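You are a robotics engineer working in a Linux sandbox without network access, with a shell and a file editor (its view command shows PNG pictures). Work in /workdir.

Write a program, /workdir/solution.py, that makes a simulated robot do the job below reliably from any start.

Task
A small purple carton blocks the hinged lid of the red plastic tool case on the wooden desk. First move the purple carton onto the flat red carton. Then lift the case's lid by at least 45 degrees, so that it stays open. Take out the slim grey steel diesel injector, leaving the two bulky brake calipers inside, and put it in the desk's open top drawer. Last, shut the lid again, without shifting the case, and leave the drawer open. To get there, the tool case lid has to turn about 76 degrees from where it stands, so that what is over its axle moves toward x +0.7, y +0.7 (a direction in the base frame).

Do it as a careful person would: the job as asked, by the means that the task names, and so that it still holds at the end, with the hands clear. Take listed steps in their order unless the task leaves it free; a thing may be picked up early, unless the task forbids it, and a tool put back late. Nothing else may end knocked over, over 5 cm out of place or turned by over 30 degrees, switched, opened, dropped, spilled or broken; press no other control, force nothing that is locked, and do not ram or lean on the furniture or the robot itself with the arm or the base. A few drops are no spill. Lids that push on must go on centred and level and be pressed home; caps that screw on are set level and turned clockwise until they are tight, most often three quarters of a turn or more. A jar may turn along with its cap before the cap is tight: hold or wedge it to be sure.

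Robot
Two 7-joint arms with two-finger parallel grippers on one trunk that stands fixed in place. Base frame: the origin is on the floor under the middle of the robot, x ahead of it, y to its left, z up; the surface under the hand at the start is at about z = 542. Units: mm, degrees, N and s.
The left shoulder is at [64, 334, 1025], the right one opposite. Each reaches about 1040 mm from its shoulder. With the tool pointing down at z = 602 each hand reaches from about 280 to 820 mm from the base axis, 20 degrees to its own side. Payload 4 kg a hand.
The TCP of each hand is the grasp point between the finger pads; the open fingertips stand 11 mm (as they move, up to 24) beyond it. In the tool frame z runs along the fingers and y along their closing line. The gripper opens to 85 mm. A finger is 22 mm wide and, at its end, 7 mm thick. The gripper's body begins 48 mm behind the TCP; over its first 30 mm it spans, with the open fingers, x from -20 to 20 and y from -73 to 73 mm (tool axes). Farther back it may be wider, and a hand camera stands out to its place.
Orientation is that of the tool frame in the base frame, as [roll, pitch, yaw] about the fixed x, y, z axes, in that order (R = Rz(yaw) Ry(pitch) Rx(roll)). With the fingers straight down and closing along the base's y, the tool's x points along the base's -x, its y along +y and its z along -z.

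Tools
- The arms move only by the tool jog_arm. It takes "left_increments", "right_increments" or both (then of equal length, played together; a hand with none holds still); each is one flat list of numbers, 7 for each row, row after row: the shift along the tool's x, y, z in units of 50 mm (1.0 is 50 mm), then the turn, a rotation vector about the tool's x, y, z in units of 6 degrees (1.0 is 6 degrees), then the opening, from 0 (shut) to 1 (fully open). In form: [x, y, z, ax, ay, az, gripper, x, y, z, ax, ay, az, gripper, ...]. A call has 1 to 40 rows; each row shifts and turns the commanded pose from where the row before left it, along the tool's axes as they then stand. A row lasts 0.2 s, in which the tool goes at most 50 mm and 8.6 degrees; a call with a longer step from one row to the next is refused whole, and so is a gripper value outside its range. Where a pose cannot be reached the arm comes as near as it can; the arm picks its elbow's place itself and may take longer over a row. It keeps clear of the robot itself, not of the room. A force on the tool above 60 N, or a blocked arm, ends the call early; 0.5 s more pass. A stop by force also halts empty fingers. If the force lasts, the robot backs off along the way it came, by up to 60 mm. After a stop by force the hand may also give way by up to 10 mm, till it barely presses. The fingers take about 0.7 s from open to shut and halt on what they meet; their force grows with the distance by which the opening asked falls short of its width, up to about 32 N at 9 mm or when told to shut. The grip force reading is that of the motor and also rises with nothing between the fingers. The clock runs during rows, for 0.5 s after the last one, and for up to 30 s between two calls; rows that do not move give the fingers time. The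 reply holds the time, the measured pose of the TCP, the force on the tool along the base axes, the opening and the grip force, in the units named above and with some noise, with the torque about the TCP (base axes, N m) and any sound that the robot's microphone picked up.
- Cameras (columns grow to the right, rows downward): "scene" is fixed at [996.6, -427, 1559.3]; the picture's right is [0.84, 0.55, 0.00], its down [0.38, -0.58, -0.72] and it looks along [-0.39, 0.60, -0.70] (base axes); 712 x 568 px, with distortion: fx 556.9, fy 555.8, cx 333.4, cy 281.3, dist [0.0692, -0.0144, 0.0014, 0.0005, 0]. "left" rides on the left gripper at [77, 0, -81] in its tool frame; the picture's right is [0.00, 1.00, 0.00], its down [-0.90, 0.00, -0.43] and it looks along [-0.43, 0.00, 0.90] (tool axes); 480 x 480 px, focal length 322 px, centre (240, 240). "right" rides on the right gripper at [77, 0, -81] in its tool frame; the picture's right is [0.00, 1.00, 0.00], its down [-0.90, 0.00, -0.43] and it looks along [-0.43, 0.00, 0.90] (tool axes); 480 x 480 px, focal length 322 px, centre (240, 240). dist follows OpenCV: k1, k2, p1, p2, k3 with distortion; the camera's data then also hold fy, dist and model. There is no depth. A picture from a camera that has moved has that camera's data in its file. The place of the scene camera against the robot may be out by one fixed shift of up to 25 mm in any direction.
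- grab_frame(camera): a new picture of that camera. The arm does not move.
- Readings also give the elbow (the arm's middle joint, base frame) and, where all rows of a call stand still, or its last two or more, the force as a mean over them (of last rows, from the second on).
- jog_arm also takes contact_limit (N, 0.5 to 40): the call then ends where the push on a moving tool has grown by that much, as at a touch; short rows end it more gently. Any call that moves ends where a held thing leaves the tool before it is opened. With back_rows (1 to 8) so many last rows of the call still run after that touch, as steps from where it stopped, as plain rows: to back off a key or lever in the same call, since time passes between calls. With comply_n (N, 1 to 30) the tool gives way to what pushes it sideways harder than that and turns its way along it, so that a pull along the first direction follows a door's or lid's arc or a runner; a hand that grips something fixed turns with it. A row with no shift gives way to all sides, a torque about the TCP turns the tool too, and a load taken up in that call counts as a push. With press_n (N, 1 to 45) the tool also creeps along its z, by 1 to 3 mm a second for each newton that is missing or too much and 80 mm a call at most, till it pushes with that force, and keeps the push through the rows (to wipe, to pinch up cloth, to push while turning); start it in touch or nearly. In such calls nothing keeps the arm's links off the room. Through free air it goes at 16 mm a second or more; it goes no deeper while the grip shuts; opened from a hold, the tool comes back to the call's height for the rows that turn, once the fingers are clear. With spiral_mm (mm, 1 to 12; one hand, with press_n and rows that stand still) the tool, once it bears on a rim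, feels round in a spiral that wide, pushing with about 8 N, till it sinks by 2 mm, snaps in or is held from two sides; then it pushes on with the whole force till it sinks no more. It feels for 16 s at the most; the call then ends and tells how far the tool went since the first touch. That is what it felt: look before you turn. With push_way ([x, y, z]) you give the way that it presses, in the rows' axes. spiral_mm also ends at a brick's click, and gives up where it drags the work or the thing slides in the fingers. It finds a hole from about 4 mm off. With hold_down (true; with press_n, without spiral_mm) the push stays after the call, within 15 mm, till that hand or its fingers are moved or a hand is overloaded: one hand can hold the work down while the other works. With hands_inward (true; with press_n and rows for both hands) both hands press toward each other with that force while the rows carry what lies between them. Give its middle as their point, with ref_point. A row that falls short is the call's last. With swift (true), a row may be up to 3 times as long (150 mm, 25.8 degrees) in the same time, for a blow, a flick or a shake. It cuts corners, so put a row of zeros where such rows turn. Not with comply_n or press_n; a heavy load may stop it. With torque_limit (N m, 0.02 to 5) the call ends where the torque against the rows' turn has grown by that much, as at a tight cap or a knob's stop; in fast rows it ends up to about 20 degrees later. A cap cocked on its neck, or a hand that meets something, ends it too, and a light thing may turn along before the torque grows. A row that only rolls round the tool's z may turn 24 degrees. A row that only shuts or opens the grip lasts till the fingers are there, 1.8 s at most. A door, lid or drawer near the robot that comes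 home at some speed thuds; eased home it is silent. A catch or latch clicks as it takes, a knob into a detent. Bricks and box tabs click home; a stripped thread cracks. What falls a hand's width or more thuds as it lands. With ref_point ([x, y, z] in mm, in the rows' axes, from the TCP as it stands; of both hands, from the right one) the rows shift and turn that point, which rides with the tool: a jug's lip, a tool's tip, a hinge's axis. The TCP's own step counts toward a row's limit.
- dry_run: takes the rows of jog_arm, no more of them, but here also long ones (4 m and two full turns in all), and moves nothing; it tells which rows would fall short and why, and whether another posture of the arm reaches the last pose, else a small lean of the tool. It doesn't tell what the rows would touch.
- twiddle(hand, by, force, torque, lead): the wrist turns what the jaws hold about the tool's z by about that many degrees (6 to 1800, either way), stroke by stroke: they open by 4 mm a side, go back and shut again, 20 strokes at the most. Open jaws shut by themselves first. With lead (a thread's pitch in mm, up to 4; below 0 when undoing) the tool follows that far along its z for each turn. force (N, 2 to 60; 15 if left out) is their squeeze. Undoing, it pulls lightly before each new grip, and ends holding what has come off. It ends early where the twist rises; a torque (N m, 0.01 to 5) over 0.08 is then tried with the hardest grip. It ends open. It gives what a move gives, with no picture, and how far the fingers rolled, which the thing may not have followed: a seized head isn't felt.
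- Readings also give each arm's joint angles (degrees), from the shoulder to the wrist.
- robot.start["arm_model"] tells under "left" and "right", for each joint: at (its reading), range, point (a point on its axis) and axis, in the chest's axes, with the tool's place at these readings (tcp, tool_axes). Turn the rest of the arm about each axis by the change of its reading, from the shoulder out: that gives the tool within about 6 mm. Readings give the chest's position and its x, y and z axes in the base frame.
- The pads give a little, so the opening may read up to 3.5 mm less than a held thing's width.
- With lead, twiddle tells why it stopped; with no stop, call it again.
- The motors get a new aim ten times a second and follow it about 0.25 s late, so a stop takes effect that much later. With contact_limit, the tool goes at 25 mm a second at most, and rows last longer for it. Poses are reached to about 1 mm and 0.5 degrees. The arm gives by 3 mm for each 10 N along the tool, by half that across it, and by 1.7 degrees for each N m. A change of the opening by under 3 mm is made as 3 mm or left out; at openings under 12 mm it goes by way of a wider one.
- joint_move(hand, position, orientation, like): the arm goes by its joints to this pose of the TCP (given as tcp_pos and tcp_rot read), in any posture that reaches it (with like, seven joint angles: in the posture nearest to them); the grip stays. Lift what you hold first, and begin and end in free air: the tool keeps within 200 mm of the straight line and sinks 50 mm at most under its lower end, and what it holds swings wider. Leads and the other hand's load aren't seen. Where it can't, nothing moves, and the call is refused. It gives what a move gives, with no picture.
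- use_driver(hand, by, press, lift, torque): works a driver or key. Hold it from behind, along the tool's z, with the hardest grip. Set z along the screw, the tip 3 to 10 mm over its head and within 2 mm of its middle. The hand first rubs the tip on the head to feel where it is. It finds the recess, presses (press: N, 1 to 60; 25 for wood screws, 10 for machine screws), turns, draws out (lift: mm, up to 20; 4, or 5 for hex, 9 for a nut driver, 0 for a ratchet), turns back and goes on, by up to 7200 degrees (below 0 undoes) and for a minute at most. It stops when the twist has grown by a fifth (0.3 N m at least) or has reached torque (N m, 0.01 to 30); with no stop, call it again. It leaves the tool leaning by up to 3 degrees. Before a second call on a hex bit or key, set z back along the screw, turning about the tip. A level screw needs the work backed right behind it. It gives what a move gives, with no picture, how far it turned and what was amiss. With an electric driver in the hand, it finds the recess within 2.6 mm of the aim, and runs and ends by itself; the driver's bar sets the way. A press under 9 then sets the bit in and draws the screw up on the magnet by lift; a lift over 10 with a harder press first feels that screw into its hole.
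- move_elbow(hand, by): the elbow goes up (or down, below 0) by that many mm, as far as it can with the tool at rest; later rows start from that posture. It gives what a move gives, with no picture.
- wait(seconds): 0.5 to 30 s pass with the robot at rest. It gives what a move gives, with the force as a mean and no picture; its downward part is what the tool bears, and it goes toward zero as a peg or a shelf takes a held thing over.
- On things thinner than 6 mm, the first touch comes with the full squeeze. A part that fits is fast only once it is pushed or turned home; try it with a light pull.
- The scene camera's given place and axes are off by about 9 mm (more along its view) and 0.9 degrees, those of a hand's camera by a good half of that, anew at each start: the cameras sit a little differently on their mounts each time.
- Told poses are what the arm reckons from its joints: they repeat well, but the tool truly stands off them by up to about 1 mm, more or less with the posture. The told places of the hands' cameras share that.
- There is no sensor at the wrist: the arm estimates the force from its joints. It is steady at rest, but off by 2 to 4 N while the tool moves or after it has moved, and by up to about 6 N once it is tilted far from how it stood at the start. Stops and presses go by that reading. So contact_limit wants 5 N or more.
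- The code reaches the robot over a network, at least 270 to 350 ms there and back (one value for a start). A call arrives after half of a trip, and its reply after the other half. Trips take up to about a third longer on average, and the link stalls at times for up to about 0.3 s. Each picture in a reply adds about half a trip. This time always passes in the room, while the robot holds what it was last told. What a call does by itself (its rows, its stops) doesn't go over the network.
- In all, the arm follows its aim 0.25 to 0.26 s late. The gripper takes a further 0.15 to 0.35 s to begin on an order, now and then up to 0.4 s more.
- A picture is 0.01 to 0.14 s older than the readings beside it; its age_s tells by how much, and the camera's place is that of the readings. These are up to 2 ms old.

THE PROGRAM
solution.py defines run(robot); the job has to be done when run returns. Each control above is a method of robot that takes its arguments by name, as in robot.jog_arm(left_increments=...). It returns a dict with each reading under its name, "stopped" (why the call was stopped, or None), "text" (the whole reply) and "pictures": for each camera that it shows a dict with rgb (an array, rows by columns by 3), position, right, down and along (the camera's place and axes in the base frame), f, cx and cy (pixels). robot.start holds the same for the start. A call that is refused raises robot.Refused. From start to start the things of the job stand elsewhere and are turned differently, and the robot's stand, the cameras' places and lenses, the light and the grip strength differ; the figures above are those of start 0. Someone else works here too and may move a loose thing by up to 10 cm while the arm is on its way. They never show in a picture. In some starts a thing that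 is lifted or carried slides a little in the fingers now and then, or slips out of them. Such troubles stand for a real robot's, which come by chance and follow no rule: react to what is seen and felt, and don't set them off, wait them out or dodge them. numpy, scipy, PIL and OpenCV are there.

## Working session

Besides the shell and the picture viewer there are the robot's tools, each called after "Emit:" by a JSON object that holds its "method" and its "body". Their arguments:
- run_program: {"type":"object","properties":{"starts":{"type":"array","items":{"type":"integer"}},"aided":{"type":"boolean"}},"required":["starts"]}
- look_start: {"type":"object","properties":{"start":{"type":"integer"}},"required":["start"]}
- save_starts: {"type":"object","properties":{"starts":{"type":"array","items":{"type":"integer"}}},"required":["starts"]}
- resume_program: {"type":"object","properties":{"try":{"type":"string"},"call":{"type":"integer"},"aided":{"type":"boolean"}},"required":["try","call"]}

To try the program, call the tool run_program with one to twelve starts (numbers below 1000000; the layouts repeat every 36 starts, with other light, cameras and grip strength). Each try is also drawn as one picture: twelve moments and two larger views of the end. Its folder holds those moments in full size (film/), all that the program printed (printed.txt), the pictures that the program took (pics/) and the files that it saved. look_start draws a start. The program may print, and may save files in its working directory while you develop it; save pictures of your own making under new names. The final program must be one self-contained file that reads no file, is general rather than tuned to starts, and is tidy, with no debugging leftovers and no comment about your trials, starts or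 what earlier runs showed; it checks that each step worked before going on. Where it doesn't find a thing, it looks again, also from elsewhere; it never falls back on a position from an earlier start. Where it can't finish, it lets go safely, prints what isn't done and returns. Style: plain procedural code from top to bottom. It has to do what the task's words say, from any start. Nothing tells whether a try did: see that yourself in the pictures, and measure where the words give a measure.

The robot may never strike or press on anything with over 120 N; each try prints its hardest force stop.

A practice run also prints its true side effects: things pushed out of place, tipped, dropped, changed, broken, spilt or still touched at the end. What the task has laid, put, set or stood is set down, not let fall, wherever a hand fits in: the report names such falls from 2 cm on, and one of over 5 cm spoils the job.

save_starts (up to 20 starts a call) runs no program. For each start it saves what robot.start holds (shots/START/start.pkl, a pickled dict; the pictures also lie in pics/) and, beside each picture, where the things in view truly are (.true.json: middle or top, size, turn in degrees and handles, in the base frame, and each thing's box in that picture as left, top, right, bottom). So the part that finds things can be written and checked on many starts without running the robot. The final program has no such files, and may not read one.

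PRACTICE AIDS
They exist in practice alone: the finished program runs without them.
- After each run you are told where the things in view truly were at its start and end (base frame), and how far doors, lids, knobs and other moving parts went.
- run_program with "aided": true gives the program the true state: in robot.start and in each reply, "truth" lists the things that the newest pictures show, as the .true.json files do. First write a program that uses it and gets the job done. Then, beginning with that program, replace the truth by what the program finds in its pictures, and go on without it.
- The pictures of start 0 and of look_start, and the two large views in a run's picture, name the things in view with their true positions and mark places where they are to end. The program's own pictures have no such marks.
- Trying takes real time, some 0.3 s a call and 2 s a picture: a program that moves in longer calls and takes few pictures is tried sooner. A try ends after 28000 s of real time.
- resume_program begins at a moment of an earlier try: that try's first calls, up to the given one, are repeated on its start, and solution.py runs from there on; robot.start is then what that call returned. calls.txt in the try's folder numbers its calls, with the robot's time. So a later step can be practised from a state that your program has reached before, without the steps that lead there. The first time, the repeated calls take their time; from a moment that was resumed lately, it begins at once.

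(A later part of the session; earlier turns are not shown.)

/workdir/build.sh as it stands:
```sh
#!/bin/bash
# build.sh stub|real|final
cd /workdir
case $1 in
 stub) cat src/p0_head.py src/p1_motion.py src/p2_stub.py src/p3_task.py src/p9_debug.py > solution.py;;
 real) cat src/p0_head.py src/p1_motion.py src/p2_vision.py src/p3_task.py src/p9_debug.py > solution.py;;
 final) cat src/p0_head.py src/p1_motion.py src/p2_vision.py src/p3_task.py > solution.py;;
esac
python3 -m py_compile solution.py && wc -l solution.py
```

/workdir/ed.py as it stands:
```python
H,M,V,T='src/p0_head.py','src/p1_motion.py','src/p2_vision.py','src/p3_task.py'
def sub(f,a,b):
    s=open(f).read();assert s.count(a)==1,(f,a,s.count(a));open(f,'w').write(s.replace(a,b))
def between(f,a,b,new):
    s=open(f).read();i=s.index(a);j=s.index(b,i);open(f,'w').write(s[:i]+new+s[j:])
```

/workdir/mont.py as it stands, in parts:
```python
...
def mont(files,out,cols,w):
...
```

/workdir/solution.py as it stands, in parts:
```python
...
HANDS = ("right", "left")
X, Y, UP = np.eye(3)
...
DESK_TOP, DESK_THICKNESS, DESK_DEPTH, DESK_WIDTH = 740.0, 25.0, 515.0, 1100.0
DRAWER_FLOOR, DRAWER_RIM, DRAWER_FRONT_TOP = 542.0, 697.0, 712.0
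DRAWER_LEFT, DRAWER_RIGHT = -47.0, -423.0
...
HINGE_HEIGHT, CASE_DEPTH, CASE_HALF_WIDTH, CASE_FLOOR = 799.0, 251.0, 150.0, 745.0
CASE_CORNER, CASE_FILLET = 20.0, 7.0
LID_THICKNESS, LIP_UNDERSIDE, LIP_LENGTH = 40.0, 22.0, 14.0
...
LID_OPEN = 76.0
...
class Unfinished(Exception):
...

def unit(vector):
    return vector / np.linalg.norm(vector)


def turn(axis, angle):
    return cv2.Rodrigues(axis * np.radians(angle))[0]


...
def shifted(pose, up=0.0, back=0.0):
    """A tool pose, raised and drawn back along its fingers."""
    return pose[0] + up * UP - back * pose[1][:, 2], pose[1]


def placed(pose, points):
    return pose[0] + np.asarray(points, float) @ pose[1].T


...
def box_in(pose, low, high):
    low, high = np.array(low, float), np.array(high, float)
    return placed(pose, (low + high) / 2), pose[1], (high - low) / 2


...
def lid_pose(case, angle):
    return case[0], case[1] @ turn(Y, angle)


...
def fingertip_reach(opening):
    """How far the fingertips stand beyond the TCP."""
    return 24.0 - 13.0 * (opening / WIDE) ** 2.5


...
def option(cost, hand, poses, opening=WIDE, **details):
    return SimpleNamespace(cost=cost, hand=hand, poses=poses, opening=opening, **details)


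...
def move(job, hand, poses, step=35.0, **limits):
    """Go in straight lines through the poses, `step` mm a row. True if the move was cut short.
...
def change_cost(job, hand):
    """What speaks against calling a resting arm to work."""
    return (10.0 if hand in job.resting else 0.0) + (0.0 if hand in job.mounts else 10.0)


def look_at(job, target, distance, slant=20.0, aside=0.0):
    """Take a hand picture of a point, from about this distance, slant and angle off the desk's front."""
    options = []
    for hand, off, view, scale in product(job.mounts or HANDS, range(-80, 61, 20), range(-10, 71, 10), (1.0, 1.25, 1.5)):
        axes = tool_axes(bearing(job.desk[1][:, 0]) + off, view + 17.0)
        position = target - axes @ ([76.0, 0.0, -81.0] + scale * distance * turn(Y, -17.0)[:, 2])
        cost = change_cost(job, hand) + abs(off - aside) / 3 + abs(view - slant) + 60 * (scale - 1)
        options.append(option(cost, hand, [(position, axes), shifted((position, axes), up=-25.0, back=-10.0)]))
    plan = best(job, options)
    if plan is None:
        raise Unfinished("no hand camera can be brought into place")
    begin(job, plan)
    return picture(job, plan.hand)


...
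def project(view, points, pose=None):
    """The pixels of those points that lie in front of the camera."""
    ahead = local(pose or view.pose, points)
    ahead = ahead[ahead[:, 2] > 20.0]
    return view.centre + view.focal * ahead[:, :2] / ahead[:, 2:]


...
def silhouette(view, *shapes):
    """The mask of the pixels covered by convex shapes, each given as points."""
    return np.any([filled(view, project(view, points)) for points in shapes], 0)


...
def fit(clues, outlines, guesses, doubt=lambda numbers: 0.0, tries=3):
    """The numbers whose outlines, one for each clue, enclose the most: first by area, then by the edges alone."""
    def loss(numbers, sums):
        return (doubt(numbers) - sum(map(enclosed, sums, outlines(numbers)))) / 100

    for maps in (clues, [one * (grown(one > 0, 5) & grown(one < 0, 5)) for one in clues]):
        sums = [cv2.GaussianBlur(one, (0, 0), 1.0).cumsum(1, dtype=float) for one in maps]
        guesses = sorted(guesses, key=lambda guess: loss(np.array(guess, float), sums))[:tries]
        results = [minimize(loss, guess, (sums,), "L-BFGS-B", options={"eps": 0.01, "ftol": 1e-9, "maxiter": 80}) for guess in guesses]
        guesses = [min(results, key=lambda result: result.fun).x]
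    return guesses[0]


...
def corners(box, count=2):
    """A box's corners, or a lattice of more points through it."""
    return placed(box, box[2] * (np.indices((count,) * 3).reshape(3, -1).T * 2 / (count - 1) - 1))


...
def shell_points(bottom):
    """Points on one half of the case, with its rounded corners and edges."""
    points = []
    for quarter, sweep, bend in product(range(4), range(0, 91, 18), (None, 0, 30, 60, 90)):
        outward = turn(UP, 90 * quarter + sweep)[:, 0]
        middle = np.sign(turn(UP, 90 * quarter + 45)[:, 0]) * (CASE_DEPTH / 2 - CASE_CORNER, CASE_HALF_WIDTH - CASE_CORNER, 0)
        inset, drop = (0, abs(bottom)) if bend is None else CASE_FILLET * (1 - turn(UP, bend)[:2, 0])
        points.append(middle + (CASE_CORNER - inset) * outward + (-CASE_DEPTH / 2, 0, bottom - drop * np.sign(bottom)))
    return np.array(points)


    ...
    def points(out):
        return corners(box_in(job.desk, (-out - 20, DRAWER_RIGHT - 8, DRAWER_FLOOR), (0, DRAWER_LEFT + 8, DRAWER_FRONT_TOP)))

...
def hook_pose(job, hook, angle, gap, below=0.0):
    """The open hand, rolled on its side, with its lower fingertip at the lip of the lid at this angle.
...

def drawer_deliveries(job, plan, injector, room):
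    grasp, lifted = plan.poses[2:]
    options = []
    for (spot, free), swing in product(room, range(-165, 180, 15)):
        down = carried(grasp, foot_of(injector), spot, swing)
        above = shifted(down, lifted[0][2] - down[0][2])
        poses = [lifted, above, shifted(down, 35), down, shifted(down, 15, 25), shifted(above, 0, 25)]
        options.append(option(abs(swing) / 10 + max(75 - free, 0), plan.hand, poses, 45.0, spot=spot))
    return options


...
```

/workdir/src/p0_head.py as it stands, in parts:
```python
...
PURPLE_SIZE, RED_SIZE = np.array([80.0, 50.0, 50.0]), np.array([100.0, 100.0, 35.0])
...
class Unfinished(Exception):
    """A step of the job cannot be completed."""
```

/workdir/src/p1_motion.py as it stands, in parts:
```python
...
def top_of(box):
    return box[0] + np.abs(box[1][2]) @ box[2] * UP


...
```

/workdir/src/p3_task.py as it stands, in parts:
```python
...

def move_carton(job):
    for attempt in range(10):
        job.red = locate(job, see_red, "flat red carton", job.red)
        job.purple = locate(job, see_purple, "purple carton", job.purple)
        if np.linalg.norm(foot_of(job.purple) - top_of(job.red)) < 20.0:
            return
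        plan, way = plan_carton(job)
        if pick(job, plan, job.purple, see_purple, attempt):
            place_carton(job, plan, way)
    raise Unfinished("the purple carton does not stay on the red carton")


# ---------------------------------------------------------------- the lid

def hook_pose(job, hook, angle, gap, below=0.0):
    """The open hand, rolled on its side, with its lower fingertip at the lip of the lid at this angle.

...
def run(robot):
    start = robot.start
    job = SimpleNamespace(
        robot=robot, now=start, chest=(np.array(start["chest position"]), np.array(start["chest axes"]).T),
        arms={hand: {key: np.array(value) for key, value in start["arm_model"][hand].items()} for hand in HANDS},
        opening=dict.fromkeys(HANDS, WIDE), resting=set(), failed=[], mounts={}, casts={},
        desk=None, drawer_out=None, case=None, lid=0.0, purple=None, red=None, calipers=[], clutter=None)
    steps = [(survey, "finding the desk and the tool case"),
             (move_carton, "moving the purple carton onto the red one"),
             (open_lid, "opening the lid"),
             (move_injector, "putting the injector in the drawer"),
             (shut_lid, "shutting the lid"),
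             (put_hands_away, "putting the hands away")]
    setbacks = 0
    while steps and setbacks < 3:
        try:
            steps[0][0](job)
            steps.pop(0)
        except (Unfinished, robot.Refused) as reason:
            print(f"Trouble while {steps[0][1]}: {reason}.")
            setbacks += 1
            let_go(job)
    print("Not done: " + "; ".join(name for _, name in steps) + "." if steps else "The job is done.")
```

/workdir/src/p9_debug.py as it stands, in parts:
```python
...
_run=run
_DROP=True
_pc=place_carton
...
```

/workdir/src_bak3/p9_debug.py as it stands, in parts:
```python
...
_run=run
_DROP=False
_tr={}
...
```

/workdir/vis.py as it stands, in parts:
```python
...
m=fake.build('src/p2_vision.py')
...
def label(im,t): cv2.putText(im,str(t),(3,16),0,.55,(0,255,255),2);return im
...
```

```bash
cd /workdir && export OMP_NUM_THREADS=1 && python3 - <<'E'
from ed import *
sub(T,'def move_carton(job):\n','def move_carton(job, tolerance=20.0):\n')
sub(T,'top_of(job.red)) < 20.0:','top_of(job.red)) < tolerance:')
sub(T,'''    raise Unfinished("the purple carton does not stay on the red carton")
''','''    raise Unfinished("the purple carton does not stay on the red carton")


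def check_carton(job):
    """Put the purple carton back if it has left the red one meanwhile."""
    move_carton(job, tolerance=0.4 * RED_SIZE[0])
''')
sub(T,'''             (put_hands_away,''','''             (check_carton, "checking that the purple carton is still on the red one"),
             (put_hands_away,''')
sub('src/p9_debug.py','_DROP=True','_DROP=False')
E
./build.sh final; awk 'length>120{print FILENAME":"FNR": "length": "$0}' src/p0_head.py src/p1_motion.py src/p2_vision.py src/p3_task.py
python3 - <<'E'
import ast,re,collections
s=open('/workdir/solution.py').read();t=ast.parse(s)
loads=collections.Counter(n.id for n in ast.walk(t) if isinstance(n,ast.Name) and isinstance(n.ctx,ast.Load))
for n in t.body:
    names=[n.name] if isinstance(n,(ast.FunctionDef,ast.ClassDef)) else [a.asname or a.name for a in n.names] if isinstance(n,(ast.Import,ast.ImportFrom)) else [x.id for x in ast.walk(n) if isinstance(x,ast.Name) and isinstance(x.ctx,ast.Store)]
    for x in names:
        if not loads[x]: print('unused',x)
for f in ast.walk(t):
    if isinstance(f,ast.FunctionDef):
        L={n.id for n in ast.walk(f) if isinstance(n,ast.Name) and isinstance(n.ctx,ast.Load)}
        S={n.id for n in ast.walk(f) if isinstance(n,ast.Name) and isinstance(n.ctx,ast.Store)}|{a.arg for a in f.args.args}
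        if S-L-{'_'}: print(f.name,S-L)
E
```

```text
1403 solution.py
src/p1_motion.py:376: 121:     for hand, off, view, scale in product(job.mounts or HANDS, range(-80, 61, 20), range(-10, 71, 10), (1.0, 1.25, 1.5)):
src/p2_vision.py:124: 135:         results = [minimize(loss, guess, (sums,), "L-BFGS-B", options={"eps": 0.01, "ftol": 1e-9, "maxiter": 80}) for guess in guesses]
src/p2_vision.py:152: 126:         middle = np.sign(turn(UP, 90 * quarter + 45)[:, 0]) * (CASE_DEPTH / 2 - CASE_CORNER, CASE_HALF_WIDTH - CASE_CORNER, 0)
src/p2_vision.py:159: 122:     return placed(case, shell_points(DESK_TOP - HINGE_HEIGHT)), placed(lid_pose(case, angle), shell_points(LID_THICKNESS))
src/p2_vision.py:192: 125:         return corners(box_in(job.desk, (-out - 20, DRAWER_RIGHT - 8, DRAWER_FLOOR), (0, DRAWER_LEFT + 8, DRAWER_FRONT_TOP)))
src/p2_vision.py:195: 122:     out, = fit(clues, lambda out: [project(view, points(*out)) for view in views], np.arange(100.0, 400.0, 10.0)[:, None])
src/p2_vision.py:313: 129:     return silhouette(view, corners(box_in(job.case, (7 - CASE_DEPTH, 7 - CASE_HALF_WIDTH, 0), (-7, CASE_HALF_WIDTH - 7, 0)), 5))
src/p3_task.py:263: 123:         options.append(option(cost, hand, poses + [shifted(hook_pose(job, hook, LID_OPEN, 22.0, 25.0), 0, 50)], hook=hook))
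src/p3_task.py:336: 129:         move(job, hand, [hook_pose(job, hook, a, np.interp(a, (42, 56), (5.0, -press))) for a in np.linspace(start, end, 9)[1:]])
src/p3_task.py:348: 123:         options.append(option(change_cost(job, hand) + tilt / 3 + abs(off) / 20, hand, [shifted(shut, 60, 20), shut], 0.0))
src/p3_task.py:402: 125:                 grasp = shifted((tips + along * length + across * turn(UP, heading)[:, 1], axes), back=fingertip_reach(20.0))
unused unit
unused run
drawer_deliveries {'job'}
```

```bash
cd /workdir && export OMP_NUM_THREADS=1 && python3 - <<'E'
from ed import *
sub(M,'''def unit(vector):
    return vector / np.linalg.norm(vector)


''','')
sub(M,'''    options = []
    for hand, off, view, scale in product(job.mounts or HANDS, range(-80''','''    hands, options = job.mounts or HANDS, []
    for hand, off, view, scale in product(hands, range(-80''')
sub(V,'''    for maps in (clues, [one''','''    settings = {"eps": 0.01, "ftol": 1e-9, "maxiter": 80}
    for maps in (clues, [one''')
sub(V,'options={"eps": 0.01, "ftol": 1e-9, "maxiter": 80})','options=settings)')
sub(V,'''    points = []
    for quarter,''','''    points, straight = [], (CASE_DEPTH / 2 - CASE_CORNER, CASE_HALF_WIDTH - CASE_CORNER, 0)
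    for quarter,''')
sub(V,'[:, 0]) * (CASE_DEPTH / 2 - CASE_CORNER, CASE_HALF_WIDTH - CASE_CORNER, 0)','[:, 0]) * straight')
sub(V,'''    return placed(case, shell_points(DESK_TOP - HINGE_HEIGHT)), placed(lid_pose(case, angle), shell_points(LID_THICKNESS))''','''    tray = placed(case, shell_points(DESK_TOP - HINGE_HEIGHT))
    return tray, placed(lid_pose(case, angle), shell_points(LID_THICKNESS))''')
sub(V,'''        return corners(box_in(job.desk, (-out - 20, DRAWER_RIGHT - 8, DRAWER_FLOOR), (0, DRAWER_LEFT + 8, DRAWER_FRONT_TOP)))''','''        low, high = (-out - 20, DRAWER_RIGHT - 8, DRAWER_FLOOR), (0, DRAWER_LEFT + 8, DRAWER_FRONT_TOP)
        return corners(box_in(job.desk, low, high))''')
sub(V,'''    out, = fit(clues, lambda out: [project(view, points(*out)) for view in views], np.arange(100.0, 400.0, 10.0)[:, None])''','''    guesses = np.arange(100.0, 400.0, 10.0)[:, None]
    out, = fit(clues, lambda numbers: [project(view, points(*numbers)) for view in views], guesses)''')
sub(V,'''    return silhouette(view, corners(box_in(job.case, (7 - CASE_DEPTH, 7 - CASE_HALF_WIDTH, 0), (-7, CASE_HALF_WIDTH - 7, 0)), 5))''','''    within_rim = box_in(job.case, (7 - CASE_DEPTH, 7 - CASE_HALF_WIDTH, 0), (-7, CASE_HALF_WIDTH - 7, 0))
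    return silhouette(view, corners(within_rim, 5))''')
sub(T,'''        options.append(option(cost, hand, poses + [shifted(hook_pose(job, hook, LID_OPEN, 22.0, 25.0), 0, 50)], hook=hook))''','''        poses.append(shifted(hook_pose(job, hook, LID_OPEN, 22.0, 25.0), 0, 50))
        options.append(option(cost, hand, poses, hook=hook))''')
sub(T,'''        move(job, hand, [hook_pose(job, hook, a, np.interp(a, (42, 56), (5.0, -press))) for a in np.linspace(start, end, 9)[1:]])''','''        angles = np.linspace(start, end, 9)[1:]
        move(job, hand, [hook_pose(job, hook, a, np.interp(a, (42, 56), (5.0, -press))) for a in angles])''')
sub(T,'''        options.append(option(change_cost(job, hand) + tilt / 3 + abs(off) / 20, hand, [shifted(shut, 60, 20), shut], 0.0))''','''        cost = change_cost(job, hand) + tilt / 3 + abs(off) / 20
        options.append(option(cost, hand, [shifted(shut, 60, 20), shut], 0.0))''')
sub(T,'''                grasp = shifted((tips + along * length + across * turn(UP, heading)[:, 1], axes), back=fingertip_reach(20.0))''','''                spot = tips + along * length + across * turn(UP, heading)[:, 1]
                grasp = shifted((spot, axes), back=fingertip_reach(20.0))''')
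sub(T,'def drawer_deliveries(job, plan,','def drawer_deliveries(plan,')
sub(T,'drawer_deliveries(job, plan,','drawer_deliveries(plan,')
E
python3 fake.py $(seq 0 35) 2>&1 | grep -c "The job is done"; ./build.sh final; awk 'length>120' solution.py; grep -n -B3 "^# -----" solution.py | head -70; grep -nE "open\(|pickle|truth|_DROP" solution.py
```

```text
36
1408 solution.py
49-    """A step of the job cannot be completed."""
50-
51-
52:# ---------------------------------------------------------------- geometry
--
114-    return case[0], case[1] @ turn(Y, angle)
115-
116-
117:# ---------------------------------------------------------------- what is in the way
--
179-    return np.array(balls)[:, :3], np.array(balls)[:, 3]
180-
181-
182:# ---------------------------------------------------------------- arm model and planning
--
324-    return next(workable(job, options, without, joints, lift), None)
325-
326-
327:# ---------------------------------------------------------------- moving
--
432-    return picture(job, plan.hand)
433-
434-
435:# ---------------------------------------------------------------- pictures
--
524-    return make_view(job, hand, job.robot.grab_frame(camera=hand)["pictures"][hand])
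525-
526-
527:# ---------------------------------------------------------------- fitting outlines
--
595-    return tray, placed(lid_pose(case, angle), shell_points(LID_THICKNESS))
596-
597-
598:# ---------------------------------------------------------------- seeing the desk and the case
--
678-    return max(numbers[0], 0.0) if agreement(view, hints, lid(numbers)) > 0.6 else None
679-
680-
681:# ---------------------------------------------------------------- seeing loose things
--
882-    return sorted(room, key=lambda entry: -entry[1])[:40]
883-
884-
885:# ---------------------------------------------------------------- looking for things
--
957-    raise Unfinished("the lid cannot be made out")
958-
959-
960:# ---------------------------------------------------------------- handling loose things
--
1028-    return True
1029-
1030-
1031:# ---------------------------------------------------------------- the purple carton
--
1111-    move_carton(job, tolerance=0.4 * RED_SIZE[0])
1112-
1113-
1114:# ---------------------------------------------------------------- the lid
--
1261-    raise Unfinished("the lid does not shut")
1262-
1263-
1264:# ---------------------------------------------------------------- the injector
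--
1365-    raise Unfinished("the injector does not stay in the fingers")
1366-
1367-
1368:# ---------------------------------------------------------------- the job
```

Emit:
{"method": "run_program", "body": {"starts": [216,219,222,225,228,231,234,237,240,243,246,249]}}

```text
start 216: the program ran to its end; ended at 320 s after 121 calls; force stops 0; side effects: none; picture: runs/029_start216/film.png
truly, at the start (base frame, mm): box of stem seals middle [807.0, 132.0, 864.0], turned 173.0 degrees; box of piston rings middle [644.0, 273.0, 757.0], turned 25.0 degrees; tool case lid middle [855.0, 77.0, 830.0], turned to -0.0 degrees (shut 0.0, open 105.0); wooden desk top drawer top [531.0, 45.0, 542.0], turned -45.0 degrees; brake caliper middle [356.0, 454.0, 957.0], turned -45.0 degrees
truly, at the end (base frame, mm): box of stem seals middle [643.0, 272.0, 800.0], turned -171.0 degrees; box of piston rings middle [644.0, 273.0, 757.0], turned 25.0 degrees; tool case lid middle [855.0, 77.0, 830.0], turned to -0.0 degrees (shut 0.0, open 105.0); diesel injector middle [452.0, 39.0, 582.0], turned 45.0 degrees; wooden desk top drawer top [531.0, 45.0, 542.0], turned -45.0 degrees
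truly, parts that move: tool case lid turns from 0 (shut) to 105 (open) degrees: -0 at the start, -0 to 78.6 on the way, -0 at the end; second spray bottle trigger turns from 0 (shut) to 20 (open) degrees: -0 at the start, -0 to -0 on the way, -0 at the end; wooden desk top drawer slides from 0 (shut) to 332 (open) mm: 260 at the start, 260 to 260 on the way, 260 at the end; wooden desk bottom drawer slides from 0 (shut) to 332 (open) mm: 0 at the start, 0 to 0 on the way, 0 at the end
The job is done.

start 219: the program ran to its end; ended at 325 s after 123 calls; force stops 0; side effects: none; picture: runs/029_start219/film.png
truly, at the start (base frame, mm): box of stem seals middle [885.0, 22.0, 864.0], turned 15.0 degrees; box of piston rings middle [611.0, 106.0, 757.0], turned -149.0 degrees; tool case lid middle [875.0, -15.0, 830.0], turned to -0.0 degrees (shut 0.0, open 105.0); wooden desk top drawer top [531.0, 45.0, 542.0], turned -45.0 degrees; brake caliper middle [356.0, 454.0, 957.0], turned -45.0 degrees; can of copper grease middle [240.0, 549.0, 1249.0], turned -44.0 degrees
truly, at the end (base frame, mm): box of stem seals middle [611.0, 107.0, 800.0], turned 16.0 degrees; box of piston rings middle [611.0, 106.0, 757.0], turned -149.0 degrees; tool case lid middle [875.0, -15.0, 830.0], turned to -0.0 degrees (shut 0.0, open 105.0); diesel injector middle [420.0, -1.0, 555.0], turned -53.0 degrees; wooden desk top drawer top [531.0, 45.0, 542.0], turned -45.0 degrees; can of copper grease middle [240.0, 549.0, 1249.0], turned -44.0 degrees; can of copper grease middle [176.0, 612.0, 1249.0], turned -43.0 degrees
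truly, parts that move: tool case lid turns from 0 (shut) to 105 (open) degrees: -0 at the start, -0 to 78.2 on the way, -0 at the end; second spray bottle trigger turns from 0 (shut) to 20 (open) degrees: -0 at the start, -0 to -0 on the way, -0 at the end; wooden desk top drawer slides from 0 (shut) to 332 (open) mm: 260 at the start, 260 to 260 on the way, 260 at the end; spray bottle trigger turns from 0 (shut) to 20 (open) degrees: -0 at the start, -0 to -0 on the way, -0 at the end
The job is done.

start 222: the program ran to its end; ended at 351 s after 127 calls; force stops 0; side effects: none; picture: runs/029_start222/film.png
truly, at the start (base frame, mm): box of stem seals middle [568.0, -733.0, 864.0], turned 119.0 degrees; box of piston rings middle [599.0, -356.0, 757.0], turned 76.0 degrees; tool case lid middle [659.0, -636.0, 830.0], turned to -0.0 degrees (shut 0.0, open 105.0); wooden desk top drawer top [458.0, -394.0, 542.0], turned -90.0 degrees; brake caliper middle [622.0, 19.0, 957.0], turned -90.0 degrees; brake caliper middle [622.0, 170.0, 957.0], turned -89.0 degrees
truly, at the end (base frame, mm): box of stem seals middle [600.0, -356.0, 800.0], turned 119.0 degrees; box of piston rings middle [599.0, -356.0, 757.0], turned 76.0 degrees; tool case lid middle [659.0, -636.0, 830.0], turned to -0.0 degrees (shut 0.0, open 105.0); diesel injector middle [391.0, -325.0, 582.0], turned 44.0 degrees; wooden desk top drawer top [458.0, -394.0, 542.0], turned -90.0 degrees
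truly, parts that move: tool case lid turns from 0 (shut) to 105 (open) degrees: -0 at the start, -0 to 78.4 on the way, -0 at the end; second spray bottle trigger turns from 0 (shut) to 20 (open) degrees: -0 at the start, -0 to -0 on the way, -0 at the end; wooden desk top drawer slides from 0 (shut) to 332 (open) mm: 260 at the start, 260 to 260 on the way, 260 at the end; wooden desk bottom drawer slides from 0 (shut) to 332 (open) mm: 0 at the start, 0 to 0 on the way, 0 at the end; spray bottle trigger turns from 0 (shut) to 20 (open) degrees: -0 at the start, -0 to -0 on the way, -0 at the end
The job is done.

start 225: the program ran to its end; ended at 277 s after 115 calls; force stops 0; side effects: none; picture: runs/029_start225/film.png
truly, at the start (base frame, mm): box of stem seals middle [762.0, 145.0, 864.0], turned -139.0 degrees; box of piston rings middle [578.0, 207.0, 757.0], turned 106.0 degrees; tool case lid middle [835.0, 57.0, 830.0], turned to -0.0 degrees (shut 0.0, open 105.0); wooden desk top drawer top [567.0, 80.0, 542.0], turned -45.0 degrees; brake caliper middle [391.0, 489.0, 957.0], turned -45.0 degrees; can of copper grease middle [276.0, 584.0, 1249.0], turned -44.0 degrees; brake caliper middle [284.0, 595.0, 957.0], turned -44.0 degrees
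truly, at the end (base frame, mm): box of stem seals middle [578.0, 208.0, 800.0], turned -138.0 degrees; box of piston rings middle [578.0, 207.0, 757.0], turned 106.0 degrees; tool case lid middle [835.0, 57.0, 830.0], turned to -0.0 degrees (shut 0.0, open 105.0); diesel injector middle [480.0, 84.0, 582.0], turned 45.0 degrees; wooden desk top drawer top [567.0, 80.0, 542.0], turned -45.0 degrees; can of copper grease middle [276.0, 584.0, 1249.0], turned -44.0 degrees; can of copper grease middle [212.0, 647.0, 1249.0], turned -43.0 degrees; brake caliper middle [391.0, 489.0, 957.0], turned -45.0 degrees
truly, parts that move: tool case lid turns from 0 (shut) to 105 (open) degrees: -0 at the start, -0 to 77.3 on the way, -0 at the end; second spray bottle trigger turns from 0 (shut) to 20 (open) degrees: -0 at the start, -0 to -0 on the way, -0 at the end; spray bottle trigger turns from 0 (shut) to 20 (open) degrees: -0 at the start, -0 to -0 on the way, -0 at the end; wooden desk top drawer slides from 0 (shut) to 332 (open) mm: 260 at the start, 260 to 260 on the way, 260 at the end
The job is done.

start 228: the program ran to its end; ended at 296 s after 113 calls; force stops 0; side effects: none; picture: runs/029_start228/film.png
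truly, at the start (base frame, mm): box of stem seals middle [812.0, 16.0, 864.0], turned -4.0 degrees; box of piston rings middle [476.0, 225.0, 757.0], turned 47.0 degrees; tool case lid middle [797.0, 63.0, 830.0], turned to -0.0 degrees (shut 0.0, open 105.0); wooden desk top drawer top [531.0, 45.0, 542.0], turned -45.0 degrees; brake caliper middle [356.0, 454.0, 957.0], turned -45.0 degrees; can of copper grease middle [240.0, 549.0, 1249.0], turned -44.0 degrees
truly, at the end (base frame, mm): box of stem seals middle [477.0, 227.0, 800.0], turned 25.0 degrees; box of piston rings middle [476.0, 225.0, 757.0], turned 47.0 degrees; tool case lid middle [797.0, 63.0, 830.0], turned to -0.0 degrees (shut 0.0, open 105.0); diesel injector middle [447.0, 32.0, 582.0], turned 15.0 degrees; wooden desk top drawer top [531.0, 45.0, 542.0], turned -45.0 degrees; can of copper grease middle [240.0, 549.0, 1249.0], turned -44.0 degrees; can of copper grease middle [176.0, 612.0, 1249.0], turned -43.0 degrees
truly, parts that move: tool case lid turns from 0 (shut) to 105 (open) degrees: -0 at the start, -0 to 77.9 on the way, -0 at the end; second spray bottle trigger turns from 0 (shut) to 20 (open) degrees: -0 at the start, -0 to -0 on the way, -0 at the end; wooden desk top drawer slides from 0 (shut) to 332 (open) mm: 260 at the start, 260 to 260 on the way, 260 at the end
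The job is done.

start 231: the program ran to its end; ended at 327 s after 123 calls; force stops 0; side effects: none; picture: runs/029_start231/film.png
truly, at the start (base frame, mm): box of stem seals middle [893.0, 43.0, 864.0], turned 65.0 degrees; box of piston rings middle [593.0, 248.0, 757.0], turned 132.0 degrees; tool case lid middle [910.0, 132.0, 830.0], turned to -0.0 degrees (shut 0.0, open 105.0); wooden desk top drawer top [531.0, 45.0, 542.0], turned -45.0 degrees; can of copper grease middle [240.0, 549.0, 1249.0], turned -44.0 degrees; brake caliper middle [356.0, 454.0, 957.0], turned -45.0 degrees; can of copper grease middle [176.0, 612.0, 1249.0], turned -43.0 degrees
truly, at the end (base frame, mm): box of stem seals middle [596.0, 243.0, 800.0], turned 56.0 degrees; box of piston rings middle [593.0, 248.0, 757.0], turned 132.0 degrees; tool case lid middle [910.0, 132.0, 830.0], turned to -0.0 degrees (shut 0.0, open 105.0); diesel injector middle [467.0, 49.0, 582.0], turned 16.0 degrees; wooden desk top drawer top [531.0, 45.0, 542.0], turned -45.0 degrees; can of copper grease middle [240.0, 549.0, 1249.0], turned -44.0 degrees; can of copper grease middle [176.0, 612.0, 1249.0], turned -43.0 degrees
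truly, parts that move: tool case lid turns from 0 (shut) to 105 (open) degrees: -0 at the start, -0 to 77.2 on the way, -0 at the end; second spray bottle trigger turns from 0 (shut) to 20 (open) degrees: -0 at the start, -0 to -0 on the way, -0 at the end; wooden desk top drawer slides from 0 (shut) to 332 (open) mm: 260 at the start, 260 to 260 on the way, 260 at the end; wooden desk bottom drawer slides from 0 (shut) to 332 (open) mm: 0 at the start, 0 to 0 on the way, 0 at the end
The job is done.

start 234: the program ran to its end; ended at 265 s after 105 calls; force stops 0; side effects: none; picture: runs/029_start234/film.png
truly, at the start (base frame, mm): box of stem seals middle [798.0, 50.0, 864.0], turned 58.0 degrees; box of piston rings middle [655.0, 216.0, 757.0], turned 150.0 degrees; tool case lid middle [859.0, 10.0, 830.0], turned to -0.0 degrees (shut 0.0, open 105.0); wooden desk top drawer top [602.0, 45.0, 542.0], turned -45.0 degrees; brake caliper middle [427.0, 454.0, 957.0], turned -45.0 degrees; can of copper grease middle [311.0, 549.0, 1249.0], turned -44.0 degrees
truly, at the end (base frame, mm): box of stem seals middle [655.0, 215.0, 800.0], turned 58.0 degrees; box of piston rings middle [655.0, 216.0, 757.0], turned 150.0 degrees; tool case lid middle [859.0, 10.0, 830.0], turned to -0.0 degrees (shut 0.0, open 105.0); diesel injector middle [527.0, 37.0, 582.0], turned 44.0 degrees; wooden desk top drawer top [602.0, 45.0, 542.0], turned -45.0 degrees; can of copper grease middle [311.0, 549.0, 1249.0], turned -44.0 degrees; can of copper grease middle [247.0, 612.0, 1249.0], turned -43.0 degrees; can of copper grease middle [182.0, 674.0, 1249.0], turned -45.0 degrees; brake caliper middle [427.0, 454.0, 957.0], turned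 -45.0 degrees
truly, parts that move: tool case lid turns from 0 (shut) to 105 (open) degrees: -0 at the start, -0 to 77.8 on the way, -0 at the end; second spray bottle trigger turns from 0 (shut) to 20 (open) degrees: -0 at the start, -0 to -0 on the way, -0 at the end; wooden desk top drawer slides from 0 (shut) to 332 (open) mm: 260 at the start, 260 to 260 on the way, 260 at the end; spray bottle trigger turns from 0 (shut) to 20 (open) degrees: -0 at the start, -0 to -0 on the way, -0 at the end
The job is done.

start 237: the program ran to its end; ended at 334 s after 124 calls; force stops 0; side effects: none; picture: runs/029_start237/film.png
truly, at the start (base frame, mm): box of stem seals middle [849.0, 81.0, 864.0], turned -92.0 degrees; box of piston rings middle [511.0, 262.0, 757.0], turned -124.0 degrees; tool case lid middle [890.0, 112.0, 830.0], turned to -0.0 degrees (shut 0.0, open 105.0); wooden desk top drawer top [531.0, 45.0, 542.0], turned -45.0 degrees; brake caliper middle [356.0, 454.0, 957.0], turned -45.0 degrees; can of copper grease middle [240.0, 549.0, 1249.0], turned -44.0 degrees; brake caliper middle [249.0, 560.0, 957.0], turned -44.0 degrees
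truly, at the end (base frame, mm): box of stem seals middle [518.0, 267.0, 800.0], turned -111.0 degrees; box of piston rings middle [511.0, 262.0, 757.0], turned -124.0 degrees; tool case lid middle [890.0, 112.0, 830.0], turned to -0.0 degrees (shut 0.0, open 105.0); diesel injector middle [451.0, 64.0, 582.0], turned 16.0 degrees; wooden desk top drawer top [531.0, 45.0, 542.0], turned -45.0 degrees; can of copper grease middle [240.0, 549.0, 1249.0], turned -44.0 degrees; can of copper grease middle [176.0, 612.0, 1249.0], turned -43.0 degrees
truly, parts that move: tool case lid turns from 0 (shut) to 105 (open) degrees: -0 at the start, -0 to 77.3 on the way, -0 at the end; second spray bottle trigger turns from 0 (shut) to 20 (open) degrees: -0 at the start, -0 to -0 on the way, -0 at the end; wooden desk top drawer slides from 0 (shut) to 332 (open) mm: 260 at the start, 260 to 260 on the way, 260 at the end; wooden desk bottom drawer slides from 0 (shut) to 332 (open) mm: 0 at the start, 0 to 0 on the way, 0 at the end
The job is done.

start 240: the program ran to its end; ended at 349 s after 125 calls; force stops 0; side effects: none; picture: runs/029_start240/film.png
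truly, at the start (base frame, mm): box of stem seals middle [845.0, 163.0, 864.0], turned -75.0 degrees; box of piston rings middle [504.0, 173.0, 757.0], turned 45.0 degrees; tool case lid middle [881.0, 103.0, 830.0], turned to -0.0 degrees (shut 0.0, open 105.0); wooden desk top drawer top [531.0, 45.0, 542.0], turned -45.0 degrees; brake caliper middle [356.0, 454.0, 957.0], turned -45.0 degrees; brake caliper middle [249.0, 560.0, 957.0], turned -44.0 degrees
truly, at the end (base frame, mm): box of stem seals middle [506.0, 171.0, 800.0], turned -75.0 degrees; box of piston rings middle [504.0, 173.0, 757.0], turned 45.0 degrees; tool case lid middle [881.0, 103.0, 830.0], turned to -0.0 degrees (shut 0.0, open 105.0); diesel injector middle [451.0, 64.0, 582.0], turned 15.0 degrees; wooden desk top drawer top [531.0, 45.0, 542.0], turned -45.0 degrees
truly, parts that move: tool case lid turns from 0 (shut) to 105 (open) degrees: -0 at the start, -0 to 75.5 on the way, -0 at the end; second spray bottle trigger turns from 0 (shut) to 20 (open) degrees: -0 at the start, -0 to -0 on the way, -0 at the end; wooden desk top drawer slides from 0 (shut) to 332 (open) mm: 260 at the start, 260 to 260 on the way, 260 at the end; wooden desk bottom drawer slides from 0 (shut) to 332 (open) mm: 0 at the start, 0 to 0 on the way, 0 at the end
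The job is done.

start 243: the program ran to its end; ended at 278 s after 105 calls; force stops 0; side effects: none; picture: runs/029_start243/film.png
truly, at the start (base frame, mm): box of stem seals middle [888.0, -64.0, 864.0], turned 159.0 degrees; box of piston rings middle [696.0, 162.0, 757.0], turned 22.0 degrees; tool case lid middle [879.0, -19.0, 830.0], turned to -0.0 degrees (shut 0.0, open 105.0); wooden desk top drawer top [531.0, 45.0, 542.0], turned -45.0 degrees; brake caliper middle [356.0, 454.0, 957.0], turned -45.0 degrees
truly, at the end (base frame, mm): box of stem seals middle [696.0, 162.0, 800.0], turned 175.0 degrees; box of piston rings middle [696.0, 162.0, 757.0], turned 22.0 degrees; tool case lid middle [879.0, -19.0, 830.0], turned to -0.0 degrees (shut 0.0, open 105.0); diesel injector middle [605.0, 93.0, 555.0], turned -36.0 degrees; wooden desk top drawer top [531.0, 45.0, 542.0], turned -45.0 degrees
truly, parts that move: tool case lid turns from 0 (shut) to 105 (open) degrees: -0 at the start, -0 to 77.7 on the way, -0 at the end; second spray bottle trigger turns from 0 (shut) to 20 (open) degrees: -0 at the start, -0 to -0 on the way, -0 at the end; spray bottle trigger turns from 0 (shut) to 20 (open) degrees: -0 at the start, -0 to -0 on the way, -0 at the end; wooden desk top drawer slides from 0 (shut) to 332 (open) mm: 260 at the start, 260 to 260.1 on the way, 260.1 at the end
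The job is done.

start 246: the program ran to its end; ended at 306 s after 115 calls; force stops 0; side effects: none; picture: runs/029_start246/film.png
truly, at the start (base frame, mm): box of stem seals middle [832.0, 197.0, 864.0], turned -172.0 degrees; box of piston rings middle [574.0, 218.0, 757.0], turned 80.0 degrees; tool case lid middle [859.0, 81.0, 830.0], turned to -0.0 degrees (shut 0.0, open 105.0); wooden desk top drawer top [531.0, 45.0, 542.0], turned -45.0 degrees; brake caliper middle [356.0, 454.0, 957.0], turned -45.0 degrees; can of copper grease middle [240.0, 549.0, 1249.0], turned -44.0 degrees; brake caliper middle [249.0, 560.0, 957.0], turned -44.0 degrees
truly, at the end (base frame, mm): box of stem seals middle [571.0, 220.0, 800.0], turned -172.0 degrees; box of piston rings middle [574.0, 218.0, 757.0], turned 80.0 degrees; tool case lid middle [859.0, 81.0, 830.0], turned to -0.0 degrees (shut 0.0, open 105.0); diesel injector middle [456.0, 37.0, 582.0], turned 46.0 degrees; wooden desk top drawer top [531.0, 45.0, 542.0], turned -45.0 degrees; can of copper grease middle [240.0, 549.0, 1249.0], turned -44.0 degrees; can of copper grease middle [176.0, 612.0, 1249.0], turned -43.0 degrees
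truly, parts that move: tool case lid turns from 0 (shut) to 105 (open) degrees: -0 at the start, -0 to 79 on the way, -0 at the end; second spray bottle trigger turns from 0 (shut) to 20 (open) degrees: -0 at the start, -0 to -0 on the way, -0 at the end; spray bottle trigger turns from 0 (shut) to 20 (open) degrees: -0 at the start, -0 to -0 on the way, -0 at the end; wooden desk top drawer slides from 0 (shut) to 332 (open) mm: 260 at the start, 260 to 260 on the way, 260 at the end
The job is done.

start 249: the program ran to its end; ended at 297 s after 116 calls; force stops 0; side effects: none; picture: runs/029_start249/film.png
truly, at the start (base frame, mm): box of stem seals middle [794.0, 6.0, 864.0], turned 85.0 degrees; box of piston rings middle [651.0, 208.0, 757.0], turned 110.0 degrees; tool case lid middle [888.0, 39.0, 830.0], turned to -0.0 degrees (shut 0.0, open 105.0); wooden desk top drawer top [567.0, 9.0, 542.0], turned -45.0 degrees; can of copper grease middle [276.0, 513.0, 1249.0], turned -44.0 degrees; brake caliper middle [391.0, 418.0, 957.0], turned -45.0 degrees; can of copper grease middle [212.0, 576.0, 1249.0], turned -43.0 degrees
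truly, at the end (base frame, mm): box of stem seals middle [654.0, 208.0, 800.0], turned 75.0 degrees; box of piston rings middle [651.0, 208.0, 757.0], turned 110.0 degrees; tool case lid middle [888.0, 39.0, 830.0], turned to -0.0 degrees (shut 0.0, open 105.0); diesel injector middle [492.0, 4.0, 582.0], turned 45.0 degrees; wooden desk top drawer top [567.0, 9.0, 542.0], turned -45.0 degrees; can of copper grease middle [276.0, 513.0, 1249.0], turned -44.0 degrees; can of copper grease middle [212.0, 576.0, 1249.0], turned -43.0 degrees
truly, parts that move: tool case lid turns from 0 (shut) to 105 (open) degrees: -0 at the start, -0 to 77.5 on the way, -0 at the end; wooden desk top drawer slides from 0 (shut) to 332 (open) mm: 260 at the start, 260 to 260 on the way, 260 at the end; wooden desk bottom drawer slides from 0 (shut) to 332 (open) mm: 0 at the start, 0 to 0 on the way, 0 at the end; second spray bottle trigger turns from 0 (shut) to 20 (open) degrees: -0 at the start, -0 to -0 on the way, -0 at the end
The job is done.
```

```bash
cd /workdir && cp solution.py final_v1.py; ls runs/029_start243; head -c 600 runs/029_start243/calls.txt; echo; for r in runs/029_*; do echo "== $r"; grep -iE "left the tool|thud|refus|blocked" $r/calls.txt | cut -c1-260; done
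```

```text
calls.txt
film
film.png
pics
printed.txt
solution.py
1 0.2 s grab_frame
2 0.8 s grab_frame
3 10.4 s joint_move
4 12.8 s joint_move
5 15.2 s joint_move
6 15.7 s grab_frame
7 19.3 s jog_arm
8 19.8 s grab_frame
9 23.4 s jog_arm
10 23.9 s grab_frame
11 28.6 s joint_move
12 29.0 s grab_frame
13 32.5 s joint_move
14 32.9 s grab_frame
15 36.7 s joint_move
16 37.1 s grab_frame
17 41.8 s joint_move
18 46.0 s joint_move
19 47.4 s jog_arm
20 47.9 s grab_frame
21 51.2 s jog_arm
22 51.7 s grab_frame
23 54.4 s jog_arm
24 55.8 s jog_arm
25 59.1 s jog_arm
26 59.5 s grab_frame
27 61.2 s jog_arm
28 61.6 s grab_frame
29 66.3 s jog_arm
30 68.3 s jog_arm
31 70.2 s j
== runs/029_start216
== runs/029_start219
== runs/029_start222
== runs/029_start225
== runs/029_start228
== runs/029_start231
== runs/029_start234
== runs/029_start237
== runs/029_start240
== runs/029_start243
== runs/029_start246
== runs/029_start249
```

View /workdir/runs/029_start243/film.png

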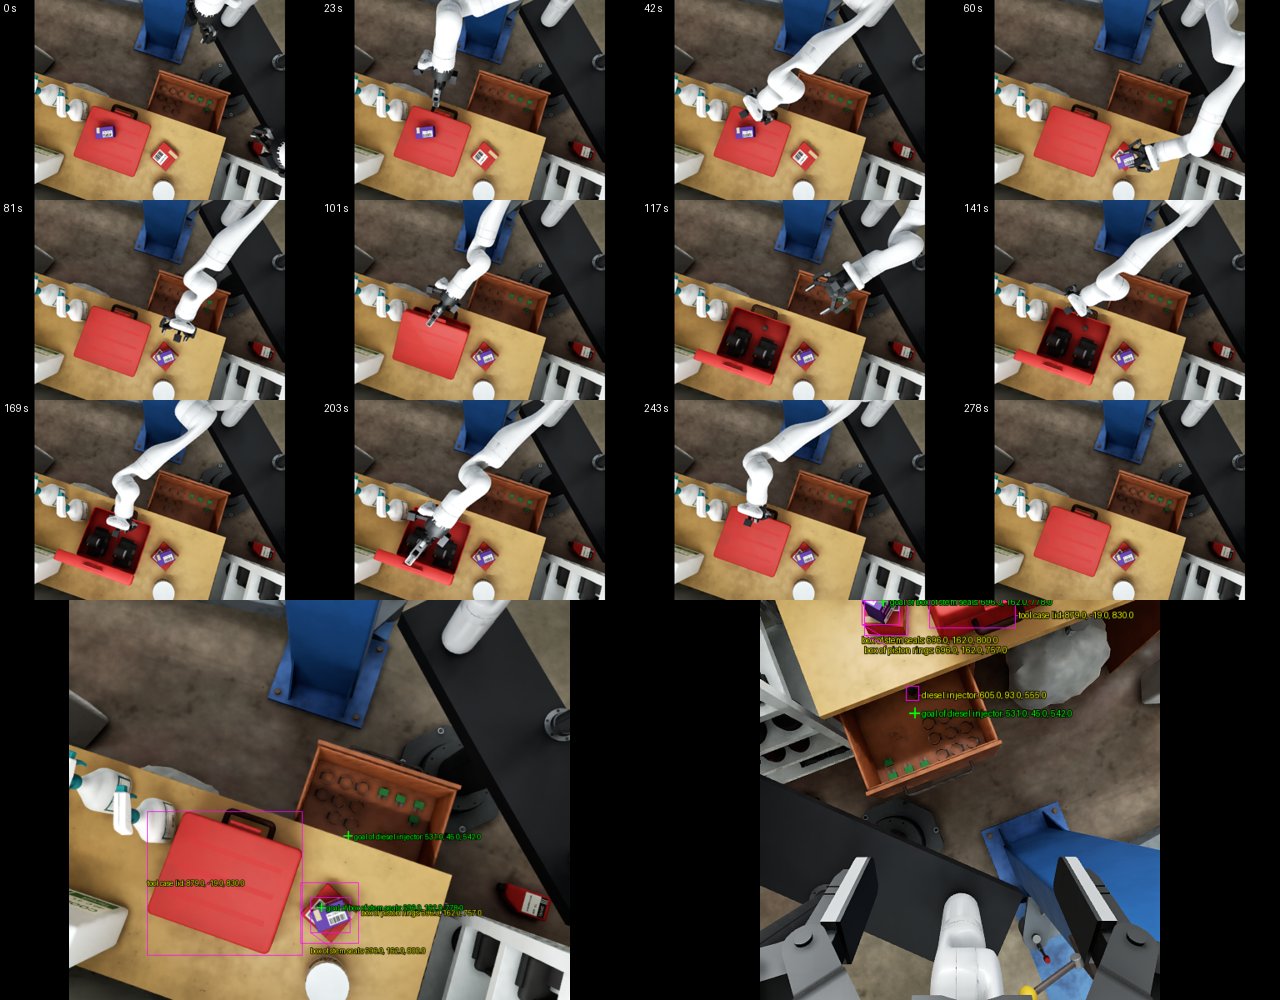

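```bash
cd /workdir && ls runs/029_start243/pics | tr '\n' ' '; echo; sed -n 58,84p runs/029_start243/calls.txt | tr '\n' ';'; echo; sed -n 58,104p runs/029_start219/calls.txt | tr '\n' ';'; python3 - <<'E'
from vis import *
ims=[]
for r,n in(('243',11),('219',13)):
    F=sorted(glob.glob('runs/029_start%s/pics/*.png'%r)+glob.glob('runs/029_start%s/pics/*.jpg'%r))
    for f in F[-n-4:-4]: ims.append(label(cv2.imread(f),r+' '+f.split('/')[-1]))
mont(ims,'/tmp/m.png',6,320)
E
```

```text
000_left.json 000_left.png 000_right.json 000_right.png 000_scene.json 000_scene.png 001_right.json 001_right.png 002_left.json 002_left.png 007_right.json 007_right.png 010_right.json 010_right.png 013_right.json 013_right.png 016_right.json 016_right.png 018_right.json 018_right.png 021_right.json 021_right.png 027_right.json 027_right.png 029_right.json 029_right.png 034_right.json 034_right.png 037_right.json 037_right.png 047_right.json 047_right.png 049_right.json 049_right.png 065_right.json 065_right.png 070_right.json 070_right.png 074_right.json 074_right.png 078_right.json 078_right.png 085_right.json 085_right.png 087_right.json 087_right.png 097_right.json 097_right.png 102_right.json 102_right.png 117_right.json 117_right.png 129_right.json 129_right.png 131_right.json 131_right.png 133_right.json 133_right.png 
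58 145.7 s grab_frame;59 151.3 s joint_move;60 155.8 s joint_move;61 157.7 s jog_arm;62 159.4 s jog_arm;63 159.8 s grab_frame;64 163.8 s jog_arm;65 164.2 s grab_frame;66 166.3 s jog_arm;67 168.8 s jog_arm;68 172.8 s jog_arm;69 174.2 s jog_arm;70 177.5 s joint_move;71 181.6 s joint_move;72 183.7 s jog_arm;73 184.2 s grab_frame;74 188.3 s joint_move;75 191.8 s joint_move;76 195.4 s joint_move;77 195.8 s grab_frame;78 202.9 s joint_move;79 204.6 s jog_arm;80 208.2 s jog_arm;81 210.7 s jog_arm;82 213.4 s jog_arm;83 216.7 s jog_arm;84 219.2 s jog_arm;
58 151.6 s joint_move;59 153.5 s jog_arm;60 155.2 s jog_arm;61 155.6 s grab_frame;62 159.6 s jog_arm;63 160.0 s grab_frame;64 162.2 s jog_arm;65 164.4 s jog_arm;66 166.3 s jog_arm;67 168.2 s jog_arm;68 170.3 s joint_move;69 172.2 s jog_arm;70 172.6 s grab_frame;71 177.7 s joint_move;72 182.1 s joint_move;73 182.6 s grab_frame;74 188.5 s joint_move;75 192.7 s joint_move;76 194.7 s jog_arm;77 196.4 s jog_arm;78 196.8 s grab_frame;79 200.7 s jog_arm;80 201.2 s grab_frame;81 203.4 s jog_arm;82 205.9 s jog_arm;83 209.8 s jog_arm;84 213.0 s jog_arm;85 219.8 s jog_arm;86 221.5 s jog_arm;87 223.3 s jog_arm;88 227.7 s jog_arm;89 231.2 s joint_move;90 233.1 s jog_arm;91 233.4 s grab_frame;92 238.0 s joint_move;93 242.1 s joint_move;94 242.5 s grab_frame;95 247.2 s joint_move;96 251.2 s joint_move;97 253.0 s jog_arm;98 256.5 s jog_arm;99 259.1 s jog_arm;100 261.7 s jog_arm;101 264.2 s jog_arm;102 267.5 s jog_arm;103 271.7 s jog_arm;104 274.0 s jog_arm;
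```

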